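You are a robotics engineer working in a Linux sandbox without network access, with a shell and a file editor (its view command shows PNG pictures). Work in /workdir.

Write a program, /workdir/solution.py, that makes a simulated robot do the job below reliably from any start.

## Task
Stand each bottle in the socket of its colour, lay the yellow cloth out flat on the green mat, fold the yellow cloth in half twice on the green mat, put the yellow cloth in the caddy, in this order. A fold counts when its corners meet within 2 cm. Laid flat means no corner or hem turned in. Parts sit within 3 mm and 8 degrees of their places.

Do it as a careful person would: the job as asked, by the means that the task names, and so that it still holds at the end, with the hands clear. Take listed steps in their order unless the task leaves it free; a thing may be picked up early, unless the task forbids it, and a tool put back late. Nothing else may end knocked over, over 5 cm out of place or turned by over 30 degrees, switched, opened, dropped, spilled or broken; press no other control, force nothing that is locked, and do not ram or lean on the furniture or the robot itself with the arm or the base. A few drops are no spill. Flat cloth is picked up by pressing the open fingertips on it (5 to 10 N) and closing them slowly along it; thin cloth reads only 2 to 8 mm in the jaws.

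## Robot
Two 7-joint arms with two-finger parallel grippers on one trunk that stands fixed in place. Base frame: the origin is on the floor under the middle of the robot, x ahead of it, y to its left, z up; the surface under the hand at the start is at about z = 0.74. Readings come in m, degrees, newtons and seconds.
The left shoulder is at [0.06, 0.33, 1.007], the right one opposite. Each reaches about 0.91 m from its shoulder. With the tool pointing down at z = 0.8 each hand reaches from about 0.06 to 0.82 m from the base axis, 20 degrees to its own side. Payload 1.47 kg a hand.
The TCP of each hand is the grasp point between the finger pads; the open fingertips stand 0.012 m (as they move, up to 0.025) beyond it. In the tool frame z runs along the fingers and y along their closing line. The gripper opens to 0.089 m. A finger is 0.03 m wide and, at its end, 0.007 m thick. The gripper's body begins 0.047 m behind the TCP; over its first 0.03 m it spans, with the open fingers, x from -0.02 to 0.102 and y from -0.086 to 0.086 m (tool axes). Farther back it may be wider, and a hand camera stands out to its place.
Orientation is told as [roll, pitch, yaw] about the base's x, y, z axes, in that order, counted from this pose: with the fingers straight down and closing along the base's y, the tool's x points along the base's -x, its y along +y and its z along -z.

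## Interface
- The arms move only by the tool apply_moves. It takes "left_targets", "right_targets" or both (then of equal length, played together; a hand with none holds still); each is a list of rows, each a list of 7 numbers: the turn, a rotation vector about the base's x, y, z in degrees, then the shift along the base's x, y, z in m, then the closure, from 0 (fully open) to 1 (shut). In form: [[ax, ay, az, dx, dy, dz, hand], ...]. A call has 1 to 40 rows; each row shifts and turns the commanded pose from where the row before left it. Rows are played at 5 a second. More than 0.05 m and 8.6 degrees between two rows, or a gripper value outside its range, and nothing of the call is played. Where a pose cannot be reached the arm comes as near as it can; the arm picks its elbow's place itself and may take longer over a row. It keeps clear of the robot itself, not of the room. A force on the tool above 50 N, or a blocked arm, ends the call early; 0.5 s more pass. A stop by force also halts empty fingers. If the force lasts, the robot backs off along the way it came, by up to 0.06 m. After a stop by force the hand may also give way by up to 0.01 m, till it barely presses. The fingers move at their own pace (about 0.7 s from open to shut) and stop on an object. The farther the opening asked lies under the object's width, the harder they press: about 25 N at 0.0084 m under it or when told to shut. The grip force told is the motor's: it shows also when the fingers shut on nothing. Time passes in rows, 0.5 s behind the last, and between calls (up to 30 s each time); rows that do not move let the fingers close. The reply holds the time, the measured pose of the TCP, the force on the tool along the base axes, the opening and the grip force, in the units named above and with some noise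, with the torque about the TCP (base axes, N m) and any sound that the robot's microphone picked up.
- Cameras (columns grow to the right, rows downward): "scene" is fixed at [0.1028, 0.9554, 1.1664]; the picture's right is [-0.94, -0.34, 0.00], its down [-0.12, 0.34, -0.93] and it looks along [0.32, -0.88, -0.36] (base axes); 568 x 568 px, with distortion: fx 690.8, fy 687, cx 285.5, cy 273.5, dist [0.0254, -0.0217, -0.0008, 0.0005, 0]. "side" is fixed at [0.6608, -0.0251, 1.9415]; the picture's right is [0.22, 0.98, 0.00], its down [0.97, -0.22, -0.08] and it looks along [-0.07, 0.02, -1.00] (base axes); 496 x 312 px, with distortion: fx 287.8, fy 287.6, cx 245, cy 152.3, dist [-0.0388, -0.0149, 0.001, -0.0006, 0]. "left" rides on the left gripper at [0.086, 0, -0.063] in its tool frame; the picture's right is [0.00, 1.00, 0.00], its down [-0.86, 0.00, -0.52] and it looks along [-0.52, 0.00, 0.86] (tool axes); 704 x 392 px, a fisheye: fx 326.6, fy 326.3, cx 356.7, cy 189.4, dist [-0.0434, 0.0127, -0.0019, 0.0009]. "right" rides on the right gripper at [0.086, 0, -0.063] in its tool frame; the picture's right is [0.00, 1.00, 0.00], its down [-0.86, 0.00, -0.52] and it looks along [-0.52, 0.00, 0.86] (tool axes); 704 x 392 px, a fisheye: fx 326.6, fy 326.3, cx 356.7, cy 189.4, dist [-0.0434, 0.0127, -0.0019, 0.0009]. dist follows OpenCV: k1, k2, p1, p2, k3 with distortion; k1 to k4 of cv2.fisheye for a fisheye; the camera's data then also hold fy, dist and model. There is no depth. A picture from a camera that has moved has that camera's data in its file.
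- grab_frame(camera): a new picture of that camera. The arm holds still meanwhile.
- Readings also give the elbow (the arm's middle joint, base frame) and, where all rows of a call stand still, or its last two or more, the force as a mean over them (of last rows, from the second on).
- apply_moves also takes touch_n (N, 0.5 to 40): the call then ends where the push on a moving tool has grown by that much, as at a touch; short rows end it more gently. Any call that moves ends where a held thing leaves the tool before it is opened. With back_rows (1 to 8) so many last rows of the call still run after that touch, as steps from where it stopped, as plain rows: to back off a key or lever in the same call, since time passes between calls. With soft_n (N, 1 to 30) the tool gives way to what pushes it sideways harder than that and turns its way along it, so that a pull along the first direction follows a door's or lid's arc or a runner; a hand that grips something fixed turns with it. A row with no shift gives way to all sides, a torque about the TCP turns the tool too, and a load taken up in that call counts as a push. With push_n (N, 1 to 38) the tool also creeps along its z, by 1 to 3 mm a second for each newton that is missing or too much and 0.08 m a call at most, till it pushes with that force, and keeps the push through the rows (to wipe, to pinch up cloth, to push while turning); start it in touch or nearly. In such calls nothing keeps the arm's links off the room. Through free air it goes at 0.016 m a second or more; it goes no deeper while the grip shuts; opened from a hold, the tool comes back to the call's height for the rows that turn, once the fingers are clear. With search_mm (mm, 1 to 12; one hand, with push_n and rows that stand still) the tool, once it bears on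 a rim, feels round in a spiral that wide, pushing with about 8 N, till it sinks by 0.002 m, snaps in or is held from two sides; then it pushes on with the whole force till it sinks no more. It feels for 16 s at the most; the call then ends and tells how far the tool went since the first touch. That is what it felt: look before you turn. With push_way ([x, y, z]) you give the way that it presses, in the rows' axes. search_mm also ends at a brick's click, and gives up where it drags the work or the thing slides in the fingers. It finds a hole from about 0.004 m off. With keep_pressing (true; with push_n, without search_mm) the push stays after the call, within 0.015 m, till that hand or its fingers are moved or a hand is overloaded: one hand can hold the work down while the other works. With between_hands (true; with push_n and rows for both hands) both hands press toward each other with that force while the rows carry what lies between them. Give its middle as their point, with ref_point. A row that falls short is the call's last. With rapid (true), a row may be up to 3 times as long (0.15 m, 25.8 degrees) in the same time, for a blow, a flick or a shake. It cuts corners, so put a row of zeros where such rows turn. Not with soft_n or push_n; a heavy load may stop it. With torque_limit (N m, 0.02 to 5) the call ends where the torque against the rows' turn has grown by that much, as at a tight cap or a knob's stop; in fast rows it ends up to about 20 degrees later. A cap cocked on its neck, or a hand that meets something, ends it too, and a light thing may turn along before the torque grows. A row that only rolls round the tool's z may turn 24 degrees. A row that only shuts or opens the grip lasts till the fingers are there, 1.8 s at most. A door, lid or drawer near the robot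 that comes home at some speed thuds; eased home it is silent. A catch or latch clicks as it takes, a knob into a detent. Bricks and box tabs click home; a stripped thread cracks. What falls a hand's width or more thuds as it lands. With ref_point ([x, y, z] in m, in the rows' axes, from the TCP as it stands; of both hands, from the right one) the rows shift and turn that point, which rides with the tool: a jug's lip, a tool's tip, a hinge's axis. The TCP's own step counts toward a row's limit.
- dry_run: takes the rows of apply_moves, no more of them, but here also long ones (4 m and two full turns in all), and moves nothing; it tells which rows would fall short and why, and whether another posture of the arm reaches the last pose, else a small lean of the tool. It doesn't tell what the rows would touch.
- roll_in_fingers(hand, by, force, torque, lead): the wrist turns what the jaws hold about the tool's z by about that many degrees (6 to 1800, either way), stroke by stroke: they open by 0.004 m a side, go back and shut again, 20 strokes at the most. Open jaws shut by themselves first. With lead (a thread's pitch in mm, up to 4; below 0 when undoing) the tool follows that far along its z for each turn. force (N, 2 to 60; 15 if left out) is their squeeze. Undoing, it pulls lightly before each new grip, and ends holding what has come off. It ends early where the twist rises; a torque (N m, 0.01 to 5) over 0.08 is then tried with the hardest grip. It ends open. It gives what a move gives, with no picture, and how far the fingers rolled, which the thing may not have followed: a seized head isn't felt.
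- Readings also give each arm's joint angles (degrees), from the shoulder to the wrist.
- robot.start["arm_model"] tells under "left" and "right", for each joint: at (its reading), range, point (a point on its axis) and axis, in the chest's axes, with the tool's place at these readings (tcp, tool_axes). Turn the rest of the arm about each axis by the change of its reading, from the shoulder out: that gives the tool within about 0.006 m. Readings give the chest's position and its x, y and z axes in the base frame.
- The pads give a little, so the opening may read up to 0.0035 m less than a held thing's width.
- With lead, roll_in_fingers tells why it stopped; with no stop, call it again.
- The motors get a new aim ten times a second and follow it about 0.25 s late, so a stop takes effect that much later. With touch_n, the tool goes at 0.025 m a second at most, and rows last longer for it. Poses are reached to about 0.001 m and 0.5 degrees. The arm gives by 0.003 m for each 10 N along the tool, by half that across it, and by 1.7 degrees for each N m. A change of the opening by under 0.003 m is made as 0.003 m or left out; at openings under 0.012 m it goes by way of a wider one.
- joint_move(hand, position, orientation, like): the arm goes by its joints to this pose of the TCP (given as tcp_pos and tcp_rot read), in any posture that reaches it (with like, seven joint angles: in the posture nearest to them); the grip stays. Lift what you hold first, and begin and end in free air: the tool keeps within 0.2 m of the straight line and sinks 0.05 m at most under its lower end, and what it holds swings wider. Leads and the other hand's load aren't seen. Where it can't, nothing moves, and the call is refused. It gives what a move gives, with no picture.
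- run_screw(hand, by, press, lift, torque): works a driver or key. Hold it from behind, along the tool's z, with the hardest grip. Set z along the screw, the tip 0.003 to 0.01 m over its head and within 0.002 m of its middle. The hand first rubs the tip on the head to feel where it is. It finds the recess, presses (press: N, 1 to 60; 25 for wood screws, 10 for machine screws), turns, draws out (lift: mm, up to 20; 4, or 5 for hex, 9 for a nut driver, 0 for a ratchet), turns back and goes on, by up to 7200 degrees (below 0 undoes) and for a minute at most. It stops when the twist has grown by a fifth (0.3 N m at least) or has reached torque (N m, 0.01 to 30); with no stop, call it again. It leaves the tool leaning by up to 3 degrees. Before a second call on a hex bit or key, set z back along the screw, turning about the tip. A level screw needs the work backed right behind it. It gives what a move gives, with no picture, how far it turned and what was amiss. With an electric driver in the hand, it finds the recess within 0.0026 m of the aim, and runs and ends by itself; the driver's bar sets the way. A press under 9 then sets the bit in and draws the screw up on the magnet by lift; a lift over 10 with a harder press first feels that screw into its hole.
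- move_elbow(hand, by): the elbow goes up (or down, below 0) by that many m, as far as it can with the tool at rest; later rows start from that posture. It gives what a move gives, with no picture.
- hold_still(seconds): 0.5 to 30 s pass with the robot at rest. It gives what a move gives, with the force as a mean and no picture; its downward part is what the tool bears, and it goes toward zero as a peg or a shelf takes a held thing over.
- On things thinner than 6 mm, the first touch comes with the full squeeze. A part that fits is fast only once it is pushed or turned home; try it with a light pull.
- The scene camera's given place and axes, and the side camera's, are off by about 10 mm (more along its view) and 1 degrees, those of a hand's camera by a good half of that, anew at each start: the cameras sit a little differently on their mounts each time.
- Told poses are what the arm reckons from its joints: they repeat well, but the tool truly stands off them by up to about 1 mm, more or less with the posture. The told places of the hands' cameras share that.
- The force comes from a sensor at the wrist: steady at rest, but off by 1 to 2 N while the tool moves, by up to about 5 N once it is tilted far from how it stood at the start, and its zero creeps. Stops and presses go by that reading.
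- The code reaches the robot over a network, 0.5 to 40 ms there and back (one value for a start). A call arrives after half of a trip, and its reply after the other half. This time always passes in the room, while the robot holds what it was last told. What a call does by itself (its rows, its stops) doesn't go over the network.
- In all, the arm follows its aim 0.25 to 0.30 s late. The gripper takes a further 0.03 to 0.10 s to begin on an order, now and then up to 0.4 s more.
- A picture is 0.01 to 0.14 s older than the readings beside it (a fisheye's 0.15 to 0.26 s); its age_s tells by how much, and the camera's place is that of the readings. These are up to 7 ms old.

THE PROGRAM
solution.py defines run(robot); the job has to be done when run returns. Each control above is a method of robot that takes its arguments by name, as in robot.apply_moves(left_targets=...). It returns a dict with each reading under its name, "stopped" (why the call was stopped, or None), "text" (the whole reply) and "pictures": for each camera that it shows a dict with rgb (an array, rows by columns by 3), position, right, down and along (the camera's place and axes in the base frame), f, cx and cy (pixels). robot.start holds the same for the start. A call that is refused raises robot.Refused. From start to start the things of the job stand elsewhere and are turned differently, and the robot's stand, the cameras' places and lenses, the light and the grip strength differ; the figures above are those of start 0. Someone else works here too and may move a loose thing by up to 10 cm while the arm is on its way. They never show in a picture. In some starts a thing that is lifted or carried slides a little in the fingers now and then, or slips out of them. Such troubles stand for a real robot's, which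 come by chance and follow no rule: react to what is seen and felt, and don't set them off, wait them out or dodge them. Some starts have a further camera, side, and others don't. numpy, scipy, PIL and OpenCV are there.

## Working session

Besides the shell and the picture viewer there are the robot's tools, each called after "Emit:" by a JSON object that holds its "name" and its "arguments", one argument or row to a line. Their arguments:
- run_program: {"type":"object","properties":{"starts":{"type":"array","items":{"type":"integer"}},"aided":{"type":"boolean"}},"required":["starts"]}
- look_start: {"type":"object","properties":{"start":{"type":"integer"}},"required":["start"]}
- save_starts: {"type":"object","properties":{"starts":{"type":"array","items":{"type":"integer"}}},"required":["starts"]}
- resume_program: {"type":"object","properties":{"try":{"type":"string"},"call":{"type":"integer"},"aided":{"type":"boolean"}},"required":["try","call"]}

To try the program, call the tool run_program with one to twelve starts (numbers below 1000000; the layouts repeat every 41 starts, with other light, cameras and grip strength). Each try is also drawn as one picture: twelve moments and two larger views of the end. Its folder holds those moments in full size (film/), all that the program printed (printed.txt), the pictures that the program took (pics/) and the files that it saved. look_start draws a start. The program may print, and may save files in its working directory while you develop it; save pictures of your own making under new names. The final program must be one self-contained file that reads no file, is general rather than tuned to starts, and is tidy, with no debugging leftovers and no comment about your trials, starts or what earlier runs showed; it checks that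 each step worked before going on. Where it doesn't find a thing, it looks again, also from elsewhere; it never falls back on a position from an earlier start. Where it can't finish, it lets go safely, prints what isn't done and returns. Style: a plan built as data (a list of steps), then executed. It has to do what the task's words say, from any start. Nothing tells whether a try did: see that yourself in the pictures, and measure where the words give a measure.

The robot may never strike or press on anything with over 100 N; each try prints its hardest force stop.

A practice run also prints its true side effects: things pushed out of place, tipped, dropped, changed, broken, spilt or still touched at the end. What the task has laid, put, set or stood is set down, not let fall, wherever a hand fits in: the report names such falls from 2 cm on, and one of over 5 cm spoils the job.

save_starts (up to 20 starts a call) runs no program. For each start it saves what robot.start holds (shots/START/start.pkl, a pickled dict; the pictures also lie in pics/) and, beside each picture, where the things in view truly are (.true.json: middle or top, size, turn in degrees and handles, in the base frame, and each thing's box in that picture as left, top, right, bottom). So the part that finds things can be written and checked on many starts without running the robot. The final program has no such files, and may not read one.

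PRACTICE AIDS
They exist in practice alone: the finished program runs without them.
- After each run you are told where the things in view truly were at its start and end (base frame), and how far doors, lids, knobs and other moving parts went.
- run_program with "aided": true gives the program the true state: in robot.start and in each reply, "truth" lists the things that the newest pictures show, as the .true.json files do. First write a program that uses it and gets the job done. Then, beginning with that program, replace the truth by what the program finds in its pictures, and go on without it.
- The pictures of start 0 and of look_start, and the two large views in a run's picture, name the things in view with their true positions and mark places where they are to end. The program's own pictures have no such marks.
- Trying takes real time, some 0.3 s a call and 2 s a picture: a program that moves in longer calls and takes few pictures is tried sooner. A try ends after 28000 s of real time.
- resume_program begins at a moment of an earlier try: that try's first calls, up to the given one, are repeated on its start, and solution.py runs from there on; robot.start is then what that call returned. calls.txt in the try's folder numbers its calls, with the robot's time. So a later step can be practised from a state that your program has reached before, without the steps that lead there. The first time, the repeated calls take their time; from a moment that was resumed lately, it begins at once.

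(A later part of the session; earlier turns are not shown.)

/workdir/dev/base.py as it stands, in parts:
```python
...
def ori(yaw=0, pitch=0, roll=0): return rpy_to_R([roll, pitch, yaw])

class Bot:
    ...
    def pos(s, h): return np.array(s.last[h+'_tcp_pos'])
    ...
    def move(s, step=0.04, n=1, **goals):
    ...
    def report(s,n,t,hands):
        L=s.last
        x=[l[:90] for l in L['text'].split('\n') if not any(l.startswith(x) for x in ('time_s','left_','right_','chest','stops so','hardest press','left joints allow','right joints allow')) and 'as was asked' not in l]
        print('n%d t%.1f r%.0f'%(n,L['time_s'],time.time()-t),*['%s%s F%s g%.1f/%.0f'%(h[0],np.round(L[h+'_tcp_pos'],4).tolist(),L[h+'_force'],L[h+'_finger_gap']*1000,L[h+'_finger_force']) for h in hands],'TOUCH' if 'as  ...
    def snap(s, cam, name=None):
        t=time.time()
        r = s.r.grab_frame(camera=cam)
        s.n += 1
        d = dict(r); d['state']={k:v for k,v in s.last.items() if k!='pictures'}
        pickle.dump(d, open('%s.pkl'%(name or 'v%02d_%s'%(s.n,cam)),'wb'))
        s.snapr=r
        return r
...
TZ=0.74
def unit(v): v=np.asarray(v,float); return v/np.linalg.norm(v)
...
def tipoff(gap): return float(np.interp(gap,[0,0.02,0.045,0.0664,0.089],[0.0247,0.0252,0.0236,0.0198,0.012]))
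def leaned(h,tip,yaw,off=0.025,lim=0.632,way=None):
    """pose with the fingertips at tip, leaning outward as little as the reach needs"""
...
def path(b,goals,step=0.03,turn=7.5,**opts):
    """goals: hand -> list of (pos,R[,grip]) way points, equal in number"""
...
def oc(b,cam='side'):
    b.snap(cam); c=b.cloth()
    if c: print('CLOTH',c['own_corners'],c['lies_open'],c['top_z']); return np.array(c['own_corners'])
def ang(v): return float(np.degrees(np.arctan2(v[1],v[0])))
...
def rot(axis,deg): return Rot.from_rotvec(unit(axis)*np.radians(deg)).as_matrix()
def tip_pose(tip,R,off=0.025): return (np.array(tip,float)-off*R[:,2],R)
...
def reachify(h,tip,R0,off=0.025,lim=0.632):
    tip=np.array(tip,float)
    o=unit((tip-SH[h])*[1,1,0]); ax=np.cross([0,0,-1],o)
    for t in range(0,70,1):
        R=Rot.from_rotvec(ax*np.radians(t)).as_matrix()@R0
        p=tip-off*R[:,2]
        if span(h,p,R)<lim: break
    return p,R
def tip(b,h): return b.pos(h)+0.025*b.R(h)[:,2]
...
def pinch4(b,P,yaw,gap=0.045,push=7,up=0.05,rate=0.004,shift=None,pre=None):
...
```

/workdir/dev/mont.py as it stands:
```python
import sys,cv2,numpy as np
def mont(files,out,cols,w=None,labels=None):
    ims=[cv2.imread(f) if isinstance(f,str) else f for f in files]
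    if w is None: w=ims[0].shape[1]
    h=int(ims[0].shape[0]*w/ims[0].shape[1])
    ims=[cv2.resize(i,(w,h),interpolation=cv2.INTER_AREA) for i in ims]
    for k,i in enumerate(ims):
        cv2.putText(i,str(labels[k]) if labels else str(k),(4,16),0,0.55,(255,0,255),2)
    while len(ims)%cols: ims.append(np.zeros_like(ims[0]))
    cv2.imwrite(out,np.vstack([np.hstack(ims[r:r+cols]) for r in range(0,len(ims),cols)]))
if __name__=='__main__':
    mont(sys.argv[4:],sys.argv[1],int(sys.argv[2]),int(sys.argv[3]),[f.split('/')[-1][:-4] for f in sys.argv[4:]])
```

View /workdir/dev/m1.png

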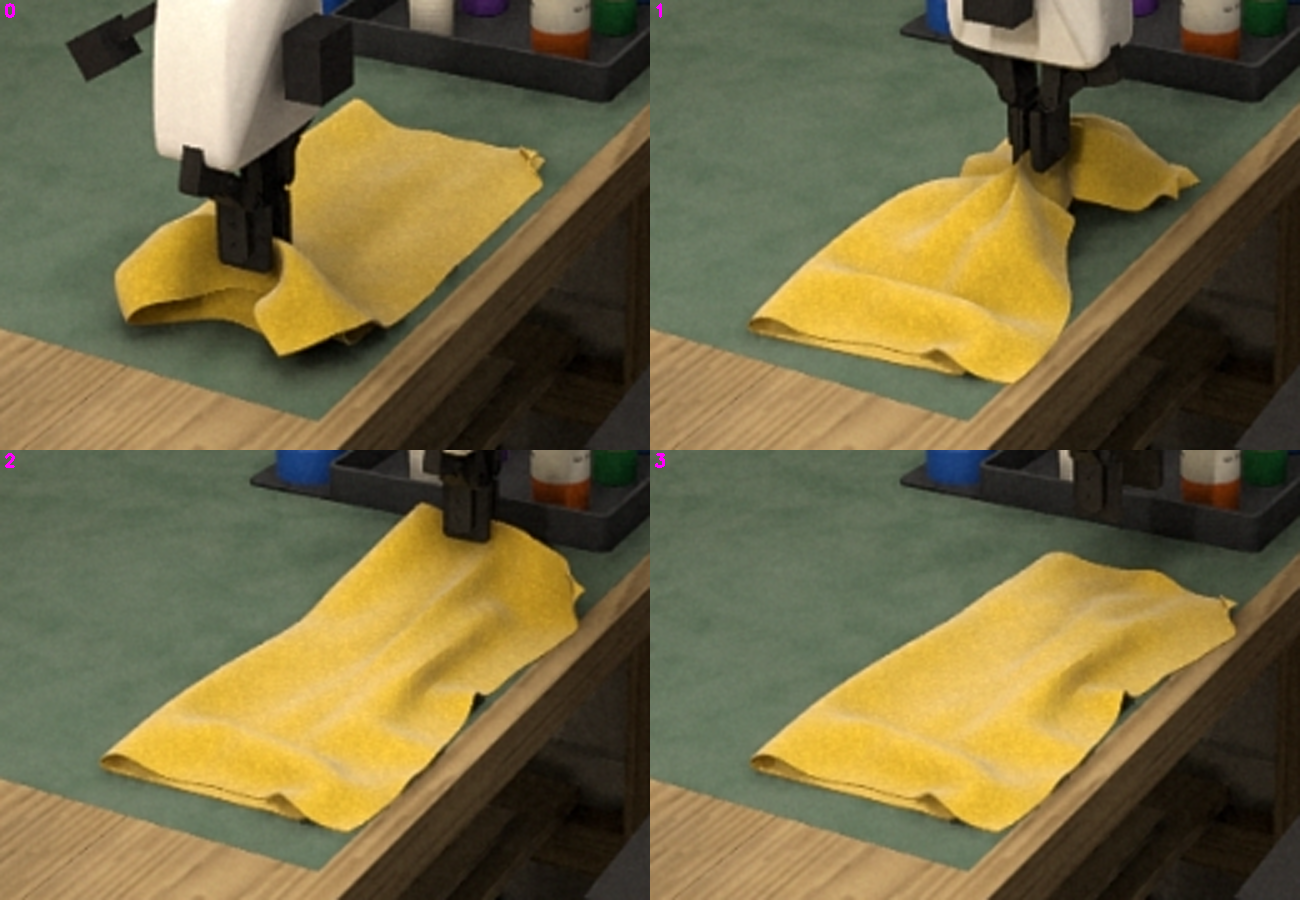

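```bash
cd /workdir; cat > dev/t16.py <<'E'
def run(robot):
    b=Bot(robot); h='left'; gap=0.055
    pinch4(b,{h:[0.378,0.18+gap/2]},{h:180},gap,push=8,shift={h:[0,gap/2]})
    oc(b,'scene')
    l0=tip(b,'left')[:2]; l1=np.array([0.378,0.392])
    def go(pts,**k):
        path(b,{'left':[reachify('left',[*(l0+(l1-l0)*x),TZ+z],rot([1,0,0],r)@ori(180)) for x,z,r in pts]},**k)
        if b.last['stopped']: raise SystemExit
    go([(0.08,0.03,10),(0.25,0.06,5),(0.5,0.08,-10)],step=0.03)
    oc(b,'scene'); b.snap('left')
    go([(0.8,0.06,-35),(1,0.03,-50)],step=0.03)
    oc(b,'scene')
    R=b.R(h); y=R[:,1]*np.sign(R[2,1])
    b.move(left=(b.pos(h)+y*0.03,None,1-0.06/0.089),n=3)
    oc(b,'scene')
    path(b,{'left':[(b.pos('left')+[0,0.045,0],R)]},step=0.02)
    oc(b,'scene')
    path(b,{'left':[(b.pos('left')+[0,0.045,0],R),(b.pos('left')+[0,0.05,0.08],R),leaned('left',[0.42,0.39,0.93],180)]},step=0.03)
    oc(b,'left'); oc(b,'scene')
E
cat dev/base.py dev/t16.py > solution.py
cat > dev/sc.py <<'E'
import sys,glob,cv2,numpy as np; sys.path.insert(0,'/workdir/dev')
from mont import mont
R=sorted(glob.glob('/workdir/runs/*'))[-1] if len(sys.argv)<2 or sys.argv[1]=='-' else sys.argv[1]
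x0,y0,x1,y1=map(int,sys.argv[2:6]) if len(sys.argv)>2 else (120,280,380,460)
fs=[f for f in sorted(glob.glob(R+'/pics/*.png')) if '/000' not in f and 'side' not in f]
w=480;h=int(w*(y1-y0)/(x1-x0))
mont([cv2.resize(cv2.imread(f)[y0:y1,x0:x1] if 'scene' in f else cv2.imread(f)[:,352-int(196*w/h):352+int(196*w/h)],(w,h),interpolation=cv2.INTER_CUBIC) for f in fs],'/workdir/dev/m1.png',3,labels=[f.split('/')[-1][:-4] for f in fs])
E
```

```text
(no output)
```

Emit:
{"name": "resume_program", "arguments": {
  "try": "runs/019_start1",
  "call": 89,
  "aided": true
}}

```text
start 1: the program ran to its end; ended at 165 s after 17 calls; force stops 0; side effects: none; picture: runs/022_start1/film.png
truly, at the start (base frame, m): bike wash bottle middle [0.368, -0.117, 0.803], turned -110.0 degrees; wet lube bottle middle [0.36, -0.039, 0.799], turned -97.0 degrees; chain cleaner bottle middle [0.37, 0.035, 0.798], turned -84.0 degrees; dry lube bottle middle [0.472, 0.037, 0.799], turned -70.0 degrees; frame polish bottle middle [0.465, -0.035, 0.794], turned -70.0 degrees; tyre sealant bottle middle [0.474, -0.115, 0.801], turned -70.0 degrees; yellow cloth middle [0.503, 0.299, 0.76], its own corners [[0.525, 0.154, 0.741], [0.514, 0.3, 0.741], [0.388, 0.401, 0.741], [0.598, 0.312, 0.741]], 30% lying open; green mat top [0.56, 0.125, 0.74], turned -90.0 degrees; caddy top [0.425, -0.041, 0.744], turned -90.0 degrees; folded red jersey middle [0.455, -0.375, 0.771], turned -89.0 degrees; care caddy middle [0.46, -0.075, 0.755], turned -90.0 degrees; folded red jersey middle [0.465, -0.37, 0.75], turned -91.0 degrees
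truly, at the end (base frame, m): bike wash bottle middle [0.368, -0.117, 0.803], turned -110.0 degrees; wet lube bottle middle [0.36, -0.039, 0.799], turned -97.0 degrees; chain cleaner bottle middle [0.37, 0.035, 0.798], turned -84.0 degrees; dry lube bottle middle [0.472, 0.037, 0.799], turned -70.0 degrees; frame polish bottle middle [0.465, -0.035, 0.794], turned -70.0 degrees; tyre sealant bottle middle [0.474, -0.115, 0.801], turned -70.0 degrees; yellow cloth middle [0.376, 0.384, 0.747], its own corners [[0.315, 0.36, 0.751], [0.314, 0.376, 0.763], [0.292, 0.467, 0.755], [0.318, 0.465, 0.749]], 27% lying open; green mat top [0.56, 0.125, 0.74], turned -90.0 degrees; caddy top [0.425, -0.041, 0.744], turned -90.0 degrees; care caddy middle [0.46, -0.075, 0.755], turned -90.0 degrees; new bearing middle [0.588, 0.613, 0.762], turned -90.0 degrees; scrap tin middle [0.675, 0.575, 0.754], turned -90.0 degrees; red junior jersey middle [0.773, 0.35, 0.772], its own corners (two of the hem, then the upper outer ends) [[0.694, 0.345, 0.741], [0.766, 0.354, 0.741], [0.822, 0.251, 0.741], [0.718, 0.427, 0.741]], the middle of its top edge [0.857, 0.327, 0.745], 21% lying open; folded red jersey middle [0.455, -0.375, 0.771], turned -89.0 degrees; folded red jersey middle [0.465, -0.37, 0.75], turned -91.0 degrees
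   lean left [ 0.  0. -1.]
n7 t150.8 r1 l[0.3772, 0.207, 0.7734] F[-0.4, -0.1, -0.2] g54.8/0 
n6 t152.2 r2 l[0.3785, 0.2078, 0.765] F[-0.2, -0.1, 1.3] g54.8/0 TOUCH
n2 t153.2 r2 l[0.3786, 0.2069, 0.7642] F[-1.0, -0.2, 7.2] g55.7/2 
   moment [-0.13, 0.01, -0.02]
n12 t156.1 r7 l[0.3794, 0.2336, 0.7669] F[0.8, -1.9, 6.1] g4.0/28 
CLOTH [[0.322, 0.193, 0.741], [0.322, 0.2, 0.753], [0.292, 0.464, 0.755], [0.318, 0.462, 0.749]] 0.45 0.764
n6 t157.9 r7 l[0.3777, 0.3182, 0.8421] F[0.2, 0.0, -0.4] g4.0/29 
CLOTH [[0.319, 0.293, 0.784], [0.317, 0.284, 0.803], [0.292, 0.466, 0.755], [0.318, 0.465, 0.749]] 0.31 0.841
n7 t160.0 r9 l[0.3776, 0.412, 0.7858] F[-0.2, -0.4, 0.0] g3.5/28 
CLOTH [[0.317, 0.358, 0.756], [0.315, 0.364, 0.768], [0.292, 0.467, 0.755], [0.318, 0.465, 0.749]] 0.26 0.807
n3 t161.2 r3 l[0.3777, 0.3923, 0.8086] F[0.1, -0.2, 0.0] g59.6/0 
CLOTH [[0.315, 0.36, 0.751], [0.314, 0.376, 0.763], [0.292, 0.467, 0.755], [0.318, 0.465, 0.749]] 0.27 0.781
n3 t162.3 r2 l[0.3776, 0.4373, 0.8085] F[-0.2, 0.0, 0.2] g59.6/0 
CLOTH [[0.315, 0.36, 0.751], [0.314, 0.376, 0.763], [0.292, 0.467, 0.755], [0.318, 0.465, 0.749]] 0.27 0.781
n12 t165.3 r2 l[0.4209, 0.3904, 0.9551] F[0.1, 0.4, -0.5] g59.6/0 
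CLOTH [[0.315, 0.36, 0.751], [0.314, 0.376, 0.763], [0.292, 0.467, 0.755], [0.318, 0.465, 0.749]] 0.27 0.781
CLOTH [[0.315, 0.36, 0.751], [0.314, 0.376, 0.763], [0.292, 0.467, 0.755], [0.318, 0.465, 0.749]] 0.27 0.781
```

```bash
cd /workdir; python3 dev/sc.py
```

```text
(no output)
```

View /workdir/dev/m1.png

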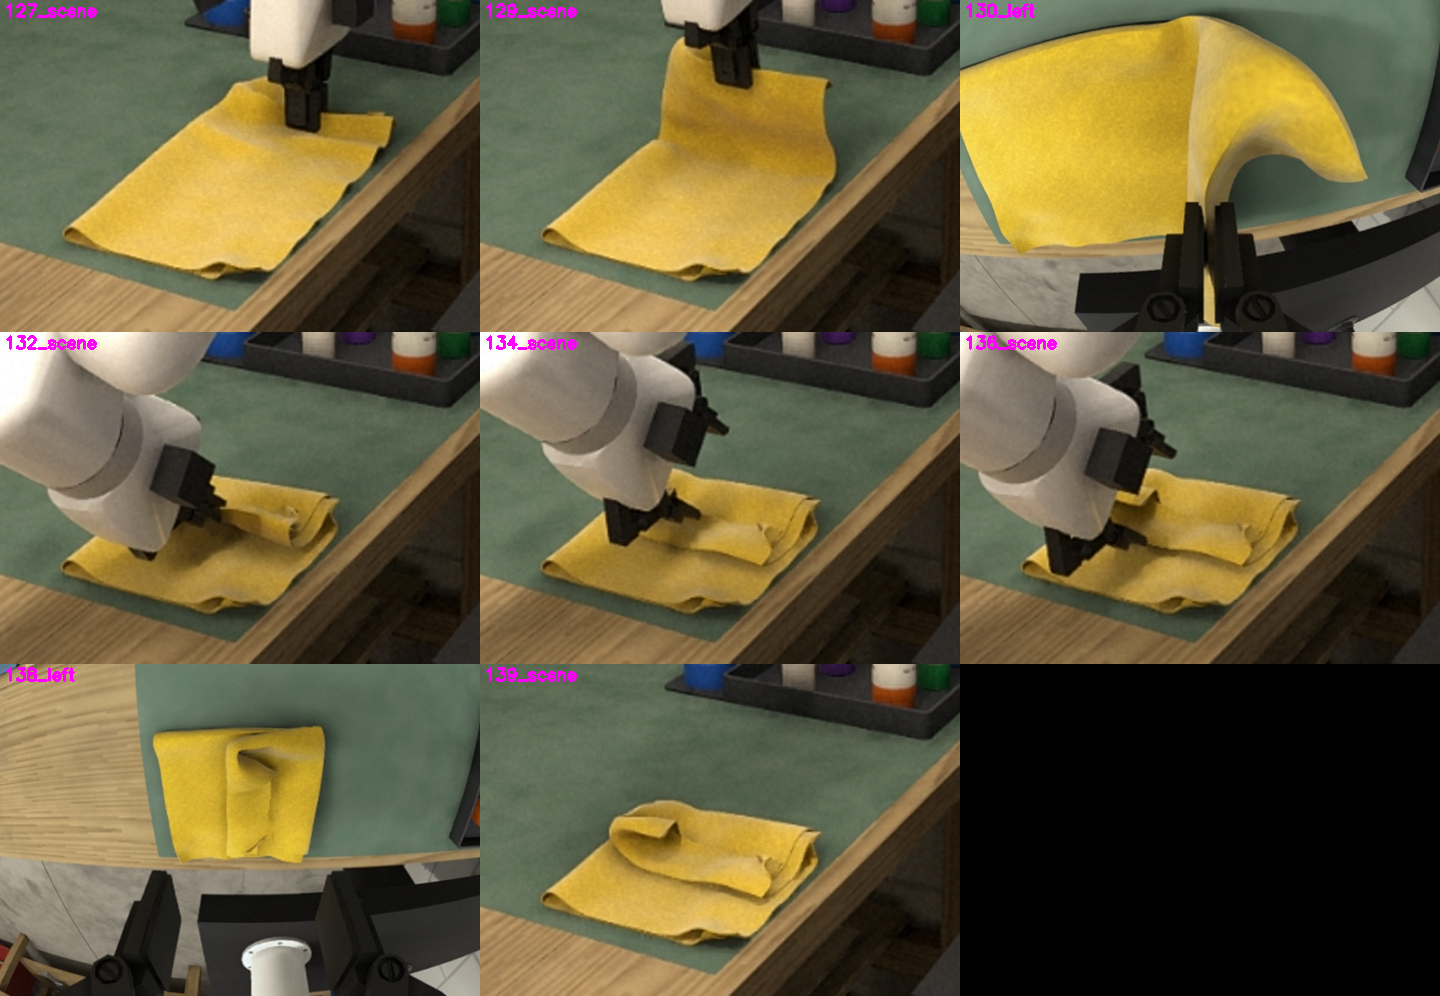

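```bash
cd /workdir; cat > dev/t17.py <<'E'
def run(robot):
    b=Bot(robot); h='left'; gap=0.055
    pinch4(b,{h:[0.378,0.315]},{h:180},gap,push=8)
    oc(b,'scene')
    def go(pts,**k):
        path(b,{'left':[reachify('left',[x,y,TZ+z],rot([1,0,0],r)@ori(180)) for x,y,z,r in pts]},**k)
        if b.last['stopped']: raise SystemExit
    go([(0.378,0.315,0.08,0)],step=0.02)
    oc(b,'scene')
    go([(0.378,0.315,0.16,0),(0.378,0.25,0.16,0)],step=0.02)
    oc(b,'scene'); b.snap('left')
    go([(0.378,0.26,0.135,0),(0.378,0.33,0.10,-15)],step=0.02)
    oc(b,'scene')
    go([(0.378,0.42,0.035,-40),(0.378,0.45,0.018,-45)],step=0.02)
    oc(b,'scene')
    R=b.R(h); y=R[:,1]*np.sign(R[2,1])
    b.move(left=(b.pos(h)+y*0.015,None,1-0.03/0.089),n=2)
    oc(b,'scene')
    path(b,{'left':[(b.pos('left')+[0,0.035,0.005],R),(b.pos('left')+[0,0.05,0.08],R),leaned('left',[0.42,0.39,0.93],180)]},step=0.03)
    oc(b,'left'); oc(b,'scene')
E
cat dev/base.py dev/t17.py > solution.py
```

```text
(no output)
```

Emit:
{"name": "resume_program", "arguments": {
  "try": "runs/019_start1",
  "call": 89,
  "aided": true
}}

```text
start 1: the program ran to its end; ended at 169 s after 19 calls; force stops 0; side effects: none; picture: runs/023_start1/film.png
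truly, at the start (base frame, m): bike wash bottle middle [0.368, -0.117, 0.803], turned -110.0 degrees; wet lube bottle middle [0.36, -0.039, 0.799], turned -97.0 degrees; chain cleaner bottle middle [0.37, 0.035, 0.798], turned -84.0 degrees; dry lube bottle middle [0.472, 0.037, 0.799], turned -70.0 degrees; frame polish bottle middle [0.465, -0.035, 0.794], turned -70.0 degrees; tyre sealant bottle middle [0.474, -0.115, 0.801], turned -70.0 degrees; yellow cloth middle [0.503, 0.299, 0.76], its own corners [[0.525, 0.154, 0.741], [0.514, 0.3, 0.741], [0.388, 0.401, 0.741], [0.598, 0.312, 0.741]], 30% lying open; green mat top [0.56, 0.125, 0.74], turned -90.0 degrees; caddy top [0.425, -0.041, 0.744], turned -90.0 degrees; folded red jersey middle [0.455, -0.375, 0.771], turned -89.0 degrees; care caddy middle [0.46, -0.075, 0.755], turned -90.0 degrees; folded red jersey middle [0.465, -0.37, 0.75], turned -91.0 degrees
truly, at the end (base frame, m): bike wash bottle middle [0.368, -0.117, 0.803], turned -110.0 degrees; wet lube bottle middle [0.36, -0.039, 0.799], turned -97.0 degrees; chain cleaner bottle middle [0.37, 0.035, 0.798], turned -84.0 degrees; dry lube bottle middle [0.472, 0.037, 0.799], turned -70.0 degrees; frame polish bottle middle [0.465, -0.035, 0.794], turned -70.0 degrees; tyre sealant bottle middle [0.474, -0.115, 0.801], turned -70.0 degrees; yellow cloth middle [0.371, 0.392, 0.745], its own corners [[0.292, 0.327, 0.741], [0.294, 0.346, 0.755], [0.275, 0.346, 0.741], [0.324, 0.328, 0.741]], 28% lying open; green mat top [0.56, 0.125, 0.74], turned -90.0 degrees; caddy top [0.425, -0.041, 0.744], turned -90.0 degrees; care caddy middle [0.46, -0.075, 0.755], turned -90.0 degrees; new bearing middle [0.588, 0.613, 0.762], turned -90.0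 degrees; scrap tin middle [0.675, 0.575, 0.754], turned -90.0 degrees; red junior jersey middle [0.773, 0.35, 0.772], its own corners (two of the hem, then the upper outer ends) [[0.694, 0.345, 0.741], [0.766, 0.354, 0.741], [0.822, 0.251, 0.741], [0.718, 0.427, 0.741]], the middle of its top edge [0.857, 0.327, 0.745], 21% lying open; folded red jersey middle [0.455, -0.375, 0.771], turned -89.0 degrees; folded red jersey middle [0.465, -0.37, 0.75], turned -91.0 degrees
   lean left [ 0.  0. -1.]
n6 t150.6 r1 l[0.3773, 0.3139, 0.7731] F[-0.2, 0.4, -0.7] g54.3/0 
n6 t152.1 r2 l[0.3781, 0.3155, 0.7644] F[-0.3, -0.1, 1.1] g54.3/0 TOUCH
n2 t153.1 r2 l[0.3783, 0.3153, 0.7639] F[-2.8, 0.0, 8.1] g55.2/2 
   moment [-0.01, 0.02, -0.01]
n12 t156.8 r9 l[0.3797, 0.3151, 0.7668] F[-0.6, 0.7, 9.1] g3.5/28 
CLOTH [[0.295, 0.198, 0.741], [0.297, 0.212, 0.752], [0.278, 0.428, 0.751], [0.307, 0.431, 0.749]] 0.42 0.778
n4 t158.2 r4 l[0.3763, 0.3152, 0.8414] F[0.0, 0.1, -0.6] g3.5/29 
CLOTH [[0.291, 0.236, 0.741], [0.294, 0.249, 0.753], [0.273, 0.385, 0.752], [0.304, 0.394, 0.749]] 0.32 0.842
n9 t160.6 r6 l[0.3782, 0.2505, 0.9248] F[-0.2, 0.3, -0.6] g3.5/28 
CLOTH [[0.302, 0.232, 0.773], [0.327, 0.22, 0.784], [0.277, 0.244, 0.788], [0.316, 0.255, 0.773]] 0.09 0.923
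n7 t162.6 r6 l[0.378, 0.3372, 0.8639] F[-0.4, 0.2, -0.4] g3.5/28 
CLOTH [[0.292, 0.276, 0.741], [0.302, 0.272, 0.757], [0.275, 0.305, 0.741], [0.325, 0.286, 0.741]] 0.16 0.867
n9 t165.0 r10 l[0.3784, 0.4669, 0.7756] F[-0.2, 0.0, -0.3] g3.5/29 
CLOTH [[0.292, 0.327, 0.741], [0.296, 0.347, 0.755], [0.275, 0.346, 0.741], [0.324, 0.328, 0.741]] 0.26 0.793
n2 t166.0 r2 l[0.3776, 0.4563, 0.7862] F[-0.4, -0.1, 0.2] g29.7/0 
CLOTH [[0.292, 0.327, 0.741], [0.294, 0.346, 0.755], [0.274, 0.346, 0.741], [0.324, 0.328, 0.741]] 0.27 0.772
n12 t169.0 r3 l[0.4202, 0.3898, 0.955] F[-0.1, 0.0, 0.1] g29.7/0 
CLOTH [[0.292, 0.327, 0.741], [0.294, 0.346, 0.755], [0.275, 0.346, 0.741], [0.324, 0.328, 0.741]] 0.28 0.771
CLOTH [[0.292, 0.327, 0.741], [0.294, 0.346, 0.755], [0.275, 0.346, 0.741], [0.324, 0.328, 0.741]] 0.28 0.771
```

```bash
cd /workdir; python3 dev/sc.py - 100 240 400 450
```

```text
(no output)
```

View /workdir/dev/m1.png

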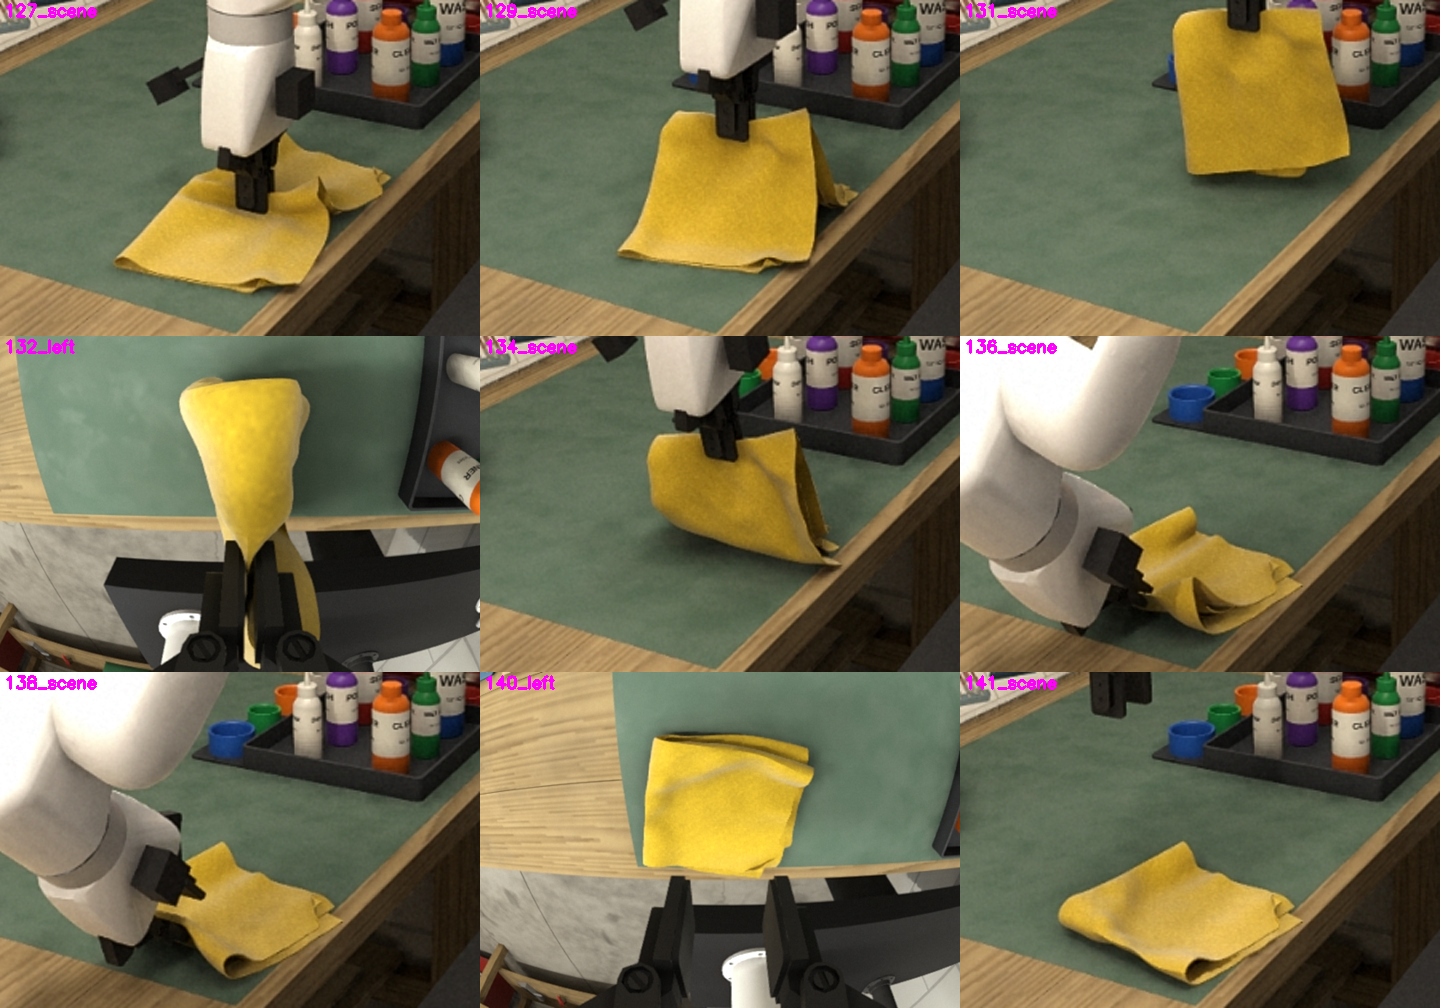

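```bash
cd /workdir; cat > dev/t18.py <<'E'
def iron(b,h,C,u,yaw,press,z=0.0035):
    R=ori(yaw); P=lambda s,z: tip_pose([*(C+s*u),TZ+z],R,0.0247)
    path(b,{h:[(*P(0.04,0.03),1.0),P(0.04,z+0.002)]},step=0.04)
    path(b,{h:[P(0.035,z),P(0.014 if press else -0.015,z)]},step=0.006)
    if press:
        b.move(**{h:(None,None,None)},n=8,push_n=press,push_way=[0,0,-1])
    path(b,{h:[P(0.01 if press else -0.015,0.06)]},step=0.02)
    oc(b,'scene')
    b.r.hold_still(seconds=2)
    oc(b,'scene')
def run(robot):
    b=Bot(robot); h='left'
    C=np.array([0.300,0.472]); u=unit([1,-1])
    iron(b,h,C,u,225,0)
    iron(b,h,C,u,225,10)
    iron(b,h,np.array([0.618,0.167]),unit([-1,1]),225,10)
E
cat dev/base.py dev/t18.py > solution.py
```

```text
(no output)
```

Emit:
{"name": "resume_program", "arguments": {
  "try": "runs/018_start1",
  "call": 69,
  "aided": true
}}

```text
start 1: the program ran to its end; ended at 151 s after 20 calls; force stops 0; side effects: none; picture: runs/024_start1/film.png
truly, at the start (base frame, m): bike wash bottle middle [0.368, -0.117, 0.803], turned -110.0 degrees; wet lube bottle middle [0.36, -0.039, 0.799], turned -97.0 degrees; chain cleaner bottle middle [0.37, 0.035, 0.798], turned -84.0 degrees; dry lube bottle middle [0.472, 0.037, 0.799], turned -70.0 degrees; frame polish bottle middle [0.465, -0.035, 0.794], turned -70.0 degrees; tyre sealant bottle middle [0.474, -0.115, 0.801], turned -70.0 degrees; yellow cloth middle [0.503, 0.299, 0.76], its own corners [[0.525, 0.154, 0.741], [0.514, 0.3, 0.741], [0.388, 0.401, 0.741], [0.598, 0.312, 0.741]], 30% lying open; green mat top [0.56, 0.125, 0.74], turned -90.0 degrees; caddy top [0.425, -0.041, 0.744], turned -90.0 degrees; folded red jersey middle [0.455, -0.375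, 0.771], turned -89.0 degrees; care caddy middle [0.46, -0.075, 0.755], turned -90.0 degrees; folded red jersey middle [0.465, -0.37, 0.75], turned -91.0 degrees
truly, at the end (base frame, m): bike wash bottle middle [0.368, -0.117, 0.803], turned -110.0 degrees; wet lube bottle middle [0.36, -0.039, 0.799], turned -97.0 degrees; chain cleaner bottle middle [0.37, 0.035, 0.798], turned -84.0 degrees; dry lube bottle middle [0.472, 0.037, 0.799], turned -70.0 degrees; frame polish bottle middle [0.465, -0.035, 0.794], turned -70.0 degrees; tyre sealant bottle middle [0.474, -0.115, 0.801], turned -70.0 degrees; yellow cloth middle [0.465, 0.314, 0.741], its own corners [[0.313, 0.153, 0.741], [0.616, 0.172, 0.741], [0.614, 0.472, 0.741], [0.31, 0.464, 0.75]], 100% lying open; green mat top [0.56, 0.125, 0.74], turned -90.0 degrees; caddy top [0.425, -0.041, 0.744], turned -90.0 degrees; red junior jersey middle [0.773, 0.35, 0.772], its own corners (two of the hem, then the upper outer ends) [[0.694, 0.345, 0.741], [0.766, 0.354, 0.741], [0.822, 0.251, 0.741], [0.718, 0.427, 0.741]], the middle of its top edge [0.857, 0.327, 0.745], 21% lying open; care caddy middle [0.46, -0.075, 0.755], turned -90.0 degrees; pedal leaflet middle [0.974, 0.015, 0.873], turned -90.0 degrees; folded red jersey middle [0.455, -0.375, 0.771], turned -89.0 degrees; folded red jersey middle [0.465, -0.37, 0.75], turned -91.0 degrees; scrap tin middle [0.675, 0.575, 0.754], turned -90.0 degrees; new bearing middle [0.588, 0.613, 0.762], turned -90.0 degrees
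n19 t125.9 r3 l[0.3285, 0.4445, 0.7701] F[0.0, 0.0, -0.4] g0.0/23 
n10 t128.5 r4 l[0.2895, 0.4829, 0.768] F[-0.1, 0.1, -0.1] g0.0/22 
n3 t129.7 r1 l[0.2898, 0.4823, 0.825] F[-0.4, 0.1, -0.4] g0.0/22 
CLOTH [[0.309, 0.157, 0.741], [0.612, 0.174, 0.749], [0.609, 0.474, 0.741], [0.307, 0.467, 0.751]] 0.99 0.751
CLOTH [[0.309, 0.157, 0.741], [0.612, 0.174, 0.749], [0.609, 0.474, 0.741], [0.307, 0.467, 0.751]] 0.99 0.751
n3 t133.4 r1 l[0.3279, 0.4435, 0.7706] F[0.2, 0.3, -0.2] g0.0/22 
n5 t135.0 r2 l[0.3103, 0.4619, 0.7679] F[-0.1, -0.1, -0.1] g0.0/22 
n8 t137.2 r3 l[0.3117, 0.4629, 0.7659] F[-1.1, -0.1, 7.9] g0.0/22 
n3 t138.3 r1 l[0.3059, 0.4644, 0.8203] F[-0.2, 0.0, -0.5] g0.0/22 
CLOTH [[0.309, 0.157, 0.741], [0.612, 0.174, 0.749], [0.609, 0.474, 0.741], [0.306, 0.468, 0.75]] 0.99 0.751
CLOTH [[0.309, 0.157, 0.741], [0.612, 0.174, 0.749], [0.609, 0.474, 0.741], [0.306, 0.468, 0.75]] 0.99 0.751
n11 t143.8 r2 l[0.5903, 0.1949, 0.7697] F[-0.4, 0.2, -0.6] g0.0/23 
n5 t145.4 r2 l[0.6073, 0.1776, 0.7686] F[0.0, -0.2, -0.3] g0.0/23 
n8 t147.5 r4 l[0.6098, 0.1771, 0.7665] F[-2.6, 1.3, 10.2] g0.0/23 
n3 t148.7 r1 l[0.6086, 0.1745, 0.8176] F[-0.4, 0.0, -0.3] g0.0/22 
CLOTH [[0.313, 0.153, 0.741], [0.616, 0.172, 0.741], [0.614, 0.472, 0.741], [0.31, 0.464, 0.75]] 1.0 0.75
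CLOTH [[0.313, 0.153, 0.741], [0.616, 0.172, 0.741], [0.614, 0.472, 0.741], [0.31, 0.464, 0.75]] 1.0 0.75
```

```bash
cd /workdir; python3 dev/sc.py - 60 290 330 460
```

```text
(no output)
```

View /workdir/dev/m1.png

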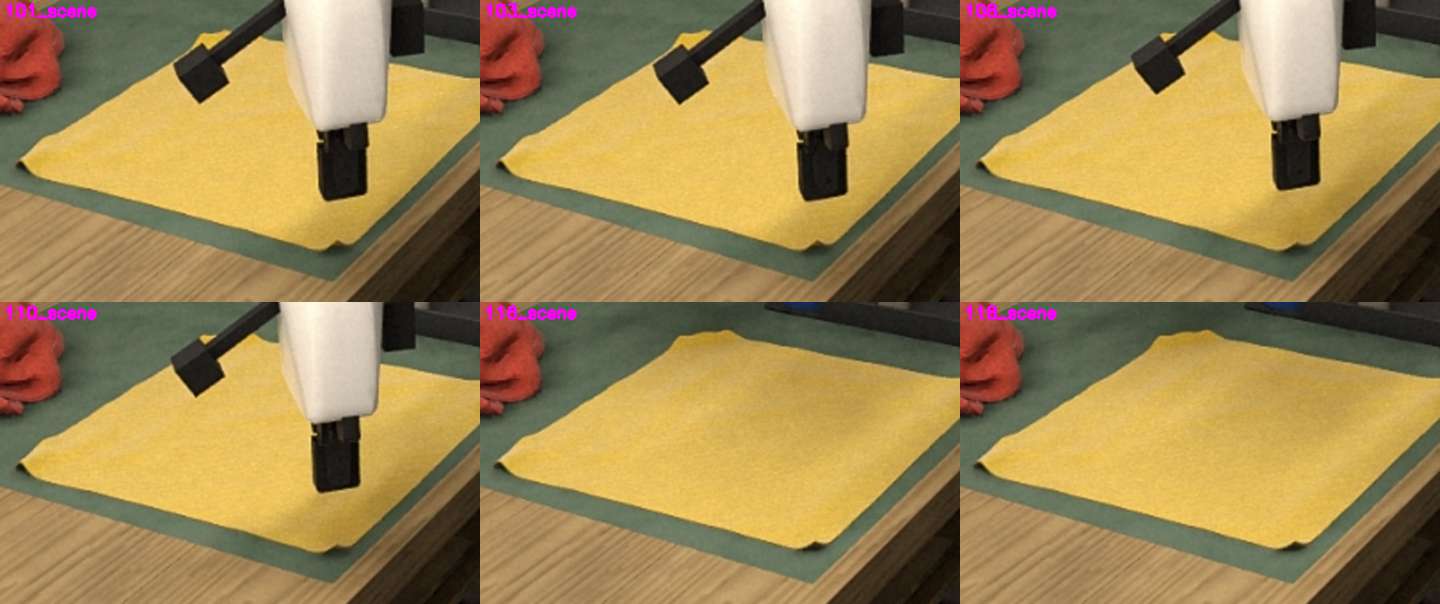

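```bash
cd /workdir; tail -3 runs/024_start1/calls.txt; cat >> dev/base.py <<'E'
def pinch5(b,P,yaw,gap=0.05,push=8,up=0.05,rate=0.004):
    """both hands close together"""
    g=1-gap/0.089; pr={}
    for h in P:
        p,R=reachify(h,[P[h][0],P[h][1],TZ],ori(yaw[h]),tipoff(gap))
        low=0.015*abs(R[2,0])+(gap/2+0.007)*abs(R[2,1]); pr[h]=(p+[0,0,low],R)
        print('   lean',h,np.round(R[2],2))
    path(b,{h:[(p+[0,0,up],R,g),(p+[0,0,0.014],R,g)] for h,(p,R) in pr.items()},step=0.04)
    for h,(p,R) in pr.items():
        b.move(**{h:(p-[0,0,0.01],R)},step=0.004,touch_n=3)
    b.move(**{h:(None,None,None) for h in P},n=2,push_n=push,push_way=[0,0,-1])
    print('   moment',*[b.last[h+'_moment'] for h in P])
    rows=[[0,0,0,0,0,0,float(1-g/0.089)] for g in list(np.arange(gap-rate,0.011,-rate))+[0.0]]
    t=time.time()
    b.last=b.r.apply_moves(**{h+'_targets':rows for h in P},push_n=push,push_way=[0,0,-1])
    for h in P: b.grip[h]=1.0
    b.report(len(rows),t,P)
E
cat > dev/t19.py <<'E'
def run(robot):
    b=Bot(robot)
    NR=np.array([0.313,0.153]); FR=np.array([0.620,0.168]); FL=np.array([0.617,0.475]); NL=np.array([0.305,0.468])
    MR=(NR+FR)/2; ML=(NL+FL)/2; e=unit(ML-MR); a=ang(e)
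    path(b,{'left':[leaned('left',[0.46,0.45,0.88],90)]},step=0.045)
    path(b,{'right':[leaned('right',[0.46,0.18,0.9],-90)]},step=0.045)
    pinch5(b,{'right':MR+0.025*e,'left':ML-0.025*e},{'right':a-180,'left':a},0.05)
    oc(b,'scene')
    d=np.linalg.norm(tip(b,'left')[:2]-tip(b,'right')[:2])-0.002; y=0.185
    def both(pts,**k):
        path(b,{'right':[reachify('right',[x,y,TZ+z],rot([0,1,0],s)@ori(-90)) for x,z,s in pts],'left':[reachify('left',[x,y+d,TZ+z],rot([0,1,0],s)@ori(90)) for x,z,s in pts]},**k)
        if b.last['stopped']: raise SystemExit
    both([(0.465,0.16,0)],step=0.025)
    oc(b,'scene')
    both([(0.24,0.16,0),(0.24,0.06,0)],step=0.035)
    oc(b,'scene')
    both([(0.30,0.04,20),(0.36,0.025,35),(0.47,0.015,40)],step=0.025)
    oc(b,'scene')
    ys={h:b.R(h)[:,1]*np.sign(b.R(h)[2,1]) for h in ('left','right')}
    b.move(**{h:(b.pos(h)+ys[h]*0.012,None,1-0.024/0.089) for h in ys},n=2)
    path(b,{'right':[(b.pos('right')+[0.035,0,0.005],b.R('right')),(b.pos('right')+[0.035,0,0.08],b.R('right')),leaned('right',[0.45,-0.05,0.98],-90)],'left':[(b.pos('left')+[0.035,0,0.005],b.R('left')),(b.pos('left')+[0.035,0,0.08],b.R('left')),leaned('left',[0.42,0.32,0.95],180)]},step=0.03)
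    oc(b,'left'); oc(b,'scene')
E
cat dev/base.py dev/t19.py > solution.py
```

```text
87 148.7 s grab_frame
88 151.2 s hold_still
89 151.3 s grab_frame
```

Emit:
{"name": "resume_program", "arguments": {
  "try": "runs/024_start1",
  "call": 86,
  "aided": true
}}

```text
start 1: the program ran to its end; ended at 182 s after 18 calls; force stops 0; side effects: none; picture: runs/025_start1/film.png
truly, at the start (base frame, m): bike wash bottle middle [0.368, -0.117, 0.803], turned -110.0 degrees; wet lube bottle middle [0.36, -0.039, 0.799], turned -97.0 degrees; chain cleaner bottle middle [0.37, 0.035, 0.798], turned -84.0 degrees; dry lube bottle middle [0.472, 0.037, 0.799], turned -70.0 degrees; frame polish bottle middle [0.465, -0.035, 0.794], turned -70.0 degrees; tyre sealant bottle middle [0.474, -0.115, 0.801], turned -70.0 degrees; yellow cloth middle [0.503, 0.299, 0.76], its own corners [[0.525, 0.154, 0.741], [0.514, 0.3, 0.741], [0.388, 0.401, 0.741], [0.598, 0.312, 0.741]], 30% lying open; green mat top [0.56, 0.125, 0.74], turned -90.0 degrees; caddy top [0.425, -0.041, 0.744], turned -90.0 degrees; folded red jersey middle [0.455, -0.375, 0.771], turned -89.0 degrees; care caddy middle [0.46, -0.075, 0.755], turned -90.0 degrees; folded red jersey middle [0.465, -0.37, 0.75], turned -91.0 degrees
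truly, at the end (base frame, m): bike wash bottle middle [0.368, -0.117, 0.803], turned -110.0 degrees; wet lube bottle middle [0.36, -0.039, 0.799], turned -97.0 degrees; chain cleaner bottle middle [0.37, 0.035, 0.798], turned -84.0 degrees; dry lube bottle middle [0.472, 0.037, 0.799], turned -70.0 degrees; frame polish bottle middle [0.465, -0.035, 0.794], turned -70.0 degrees; tyre sealant bottle middle [0.474, -0.115, 0.801], turned -70.0 degrees; yellow cloth middle [0.403, 0.311, 0.742], its own corners [[0.332, 0.153, 0.755], [0.337, 0.162, 0.744], [0.333, 0.467, 0.745], [0.335, 0.464, 0.753]], 51% lying open; green mat top [0.56, 0.125, 0.74], turned -90.0 degrees; caddy top [0.425, -0.041, 0.744], turned -90.0 degrees; care caddy middle [0.46, -0.075, 0.755], turned -90.0 degrees; new bearing middle [0.588, 0.613, 0.762], turned -90.0 degrees; folded red jersey middle [0.455, -0.375, 0.771], turned -89.0 degrees; folded red jersey middle [0.465, -0.37, 0.75], turned -91.0 degrees; red junior jersey middle [0.773, 0.35, 0.772], its own corners (two of the hem, then the upper outer ends) [[0.694, 0.345, 0.741], [0.766, 0.354, 0.741], [0.822, 0.251, 0.741], [0.718, 0.427, 0.741]], the middle of its top edge [0.857, 0.327, 0.745], 21% lying open; scrap tin middle [0.675, 0.575, 0.754], turned -90.0 degrees
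n18 t152.9 r3 l[0.4609, 0.4492, 0.9057] F[-0.5, -0.2, -0.7] g0.0/23 
n6 t155.4 r2 r[0.4609, 0.1793, 0.9257] F[-0.4, 0.1, 0.3] g17.6/0 
   lean right [ 0.  0. -1.]
   lean left [ 0.  0. -1.]
n4 t157.6 r1 r[0.4653, 0.1863, 0.7764] F[-0.6, 0.0, 0.3] g49.9/0 l[0.4615, 0.4466, 0.7769] F[-0.3, 0.0, -0.3] g49.5/0 
n6 t159.0 r2 r[0.4665, 0.1858, 0.7661] F[-0.3, 0.7, 1.2] g49.9/0 TOUCH
n7 t160.7 r3 l[0.462, 0.4465, 0.7649] F[-0.4, 0.1, 0.9] g49.5/0 TOUCH
n2 t161.7 r2 r[0.4669, 0.1867, 0.7657] F[-1.4, -1.6, 7.6] g49.9/1 l[0.4622, 0.4465, 0.7645] F[-1.4, -0.1, 7.6] g49.9/1 
   moment [-0.12, 0.07, 0.02] [0.01, 0.11, 0.01]
n10 t169.2 r17 r[0.4675, 0.1881, 0.7678] F[-0.4, 0.0, 7.9] g5.3/4 l[0.4632, 0.4471, 0.7662] F[-0.3, 0.9, 7.2] g4.8/4 
CLOTH [[0.334, 0.155, 0.741], [0.601, 0.169, 0.75], [0.602, 0.474, 0.741], [0.33, 0.466, 0.75]] 0.88 0.759
n7 t171.2 r5 r[0.4627, 0.1837, 0.9189] F[-0.4, -0.2, 0.6] g2.4/28 l[0.4639, 0.4415, 0.9205] F[-0.1, 0.3, -0.5] g2.4/28 
CLOTH [[0.461, 0.152, 0.753], [0.473, 0.161, 0.759], [0.467, 0.465, 0.758], [0.454, 0.456, 0.756]] 0.11 0.911
n10 t174.1 r7 r[0.2409, 0.1842, 0.8251] F[-0.1, 0.2, 0.1] g2.4/28 l[0.2394, 0.4426, 0.8249] F[-0.1, 0.0, -0.4] g2.4/28 
CLOTH [[0.249, 0.152, 0.66], [0.256, 0.162, 0.666], [0.253, 0.466, 0.662], [0.237, 0.458, 0.66]] 0.1 0.816
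n11 t177.2 r11 r[0.4818, 0.1795, 0.7771] F[-0.8, 0.2, 0.4] g2.4/28 l[0.4857, 0.4417, 0.7738] F[-0.4, -0.2, 0.1] g2.4/28 
CLOTH [[0.333, 0.153, 0.755], [0.337, 0.162, 0.744], [0.333, 0.467, 0.745], [0.335, 0.464, 0.753]] 0.5 0.772
n2 t178.2 r3 l[0.477, 0.4415, 0.782] F[-0.5, -0.3, 0.0] g24.4/0 r[0.4718, 0.1781, 0.7818] F[-0.4, 0.2, 0.3] g23.5/0 
n18 t182.4 r4 r[0.4491, -0.0503, 1.0046] F[-0.6, -0.1, 0.0] g23.5/0 l[0.4199, 0.321, 0.9751] F[0.2, 0.3, -0.1] g24.4/0 
CLOTH [[0.332, 0.153, 0.755], [0.337, 0.162, 0.744], [0.333, 0.467, 0.745], [0.335, 0.464, 0.753]] 0.51 0.757
CLOTH [[0.332, 0.153, 0.755], [0.337, 0.162, 0.744], [0.333, 0.467, 0.745], [0.335, 0.464, 0.753]] 0.51 0.757
```

```bash
cd /workdir; python3 dev/sc.py - 80 240 420 480
```

```text
(no output)
```

View /workdir/dev/m1.png

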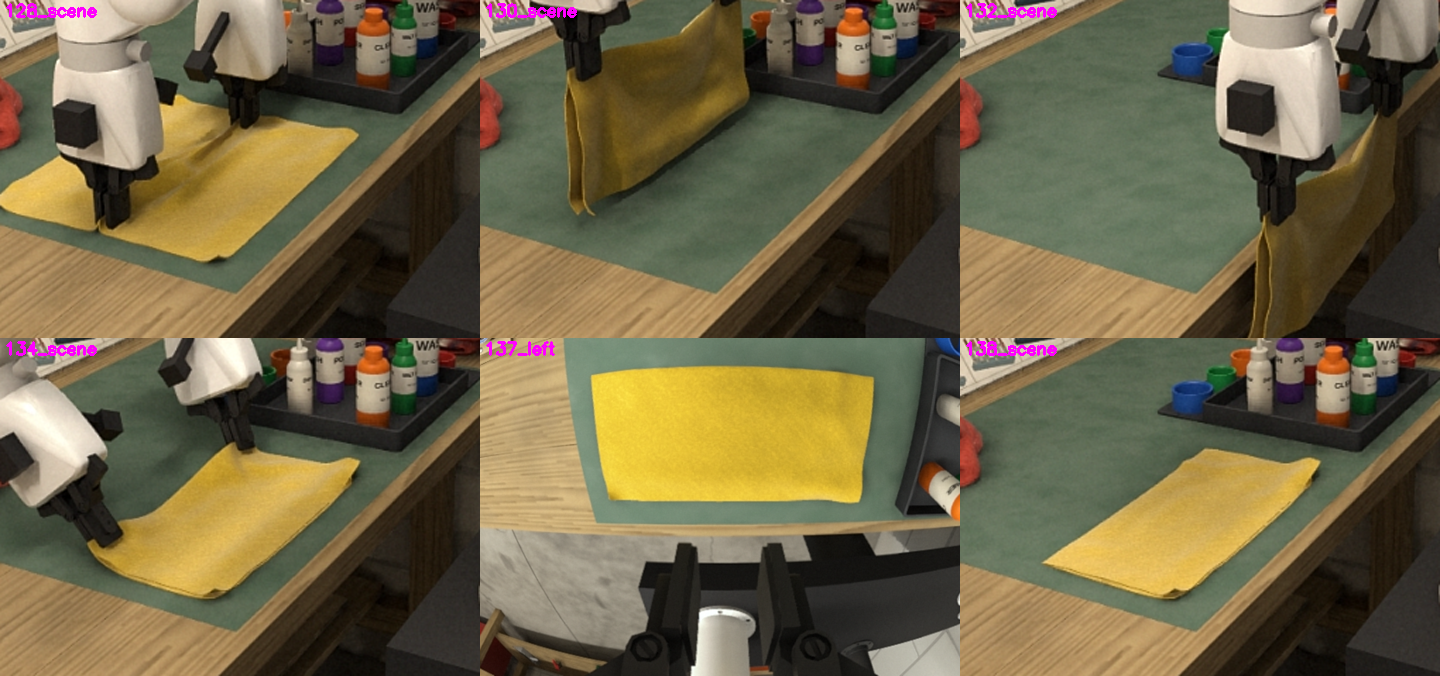

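```bash
cd /workdir; tail -3 runs/025_start1/calls.txt; cat > dev/t20.py <<'E'
def run(robot):
    b=Bot(robot); h='left'; gap=0.055
    pinch5(b,{h:[0.41,0.311]},{h:180},gap,push=8)
    oc(b,'scene')
    def go(pts,**k):
        path(b,{'left':[reachify('left',[x,y,TZ+z],rot([0,1,0],s)@ori(w)) for x,y,z,w,s in pts]},**k)
        if b.last['stopped']: raise SystemExit
    go([(0.41,0.311,0.17,180,0)],step=0.02)
    oc(b,'scene')
    go([(0.24,0.31,0.17,90,0),(0.24,0.31,0.06,90,0)],step=0.025)
    oc(b,'scene')
    go([(0.30,0.31,0.04,90,20),(0.36,0.31,0.025,90,35)],step=0.02)
    oc(b,'scene')
    go([(0.48,0.31,0.017,90,40)],step=0.02)
    oc(b,'scene')
    R=b.R(h); y=R[:,1]*np.sign(R[2,1])
    b.move(left=(b.pos(h)+y*0.015,None,1-0.03/0.089),n=2)
    path(b,{'left':[(b.pos('left')+[0.035,0,0.005],R),(b.pos('left')+[0.035,0,0.08],R),leaned('left',[0.42,0.31,0.90],180)]},step=0.03)
    oc(b,'left'); oc(b,'scene')
E
cat dev/base.py dev/t20.py > solution.py
```

```text
102 182.4 s apply_moves
103 182.4 s grab_frame
104 182.4 s grab_frame
```

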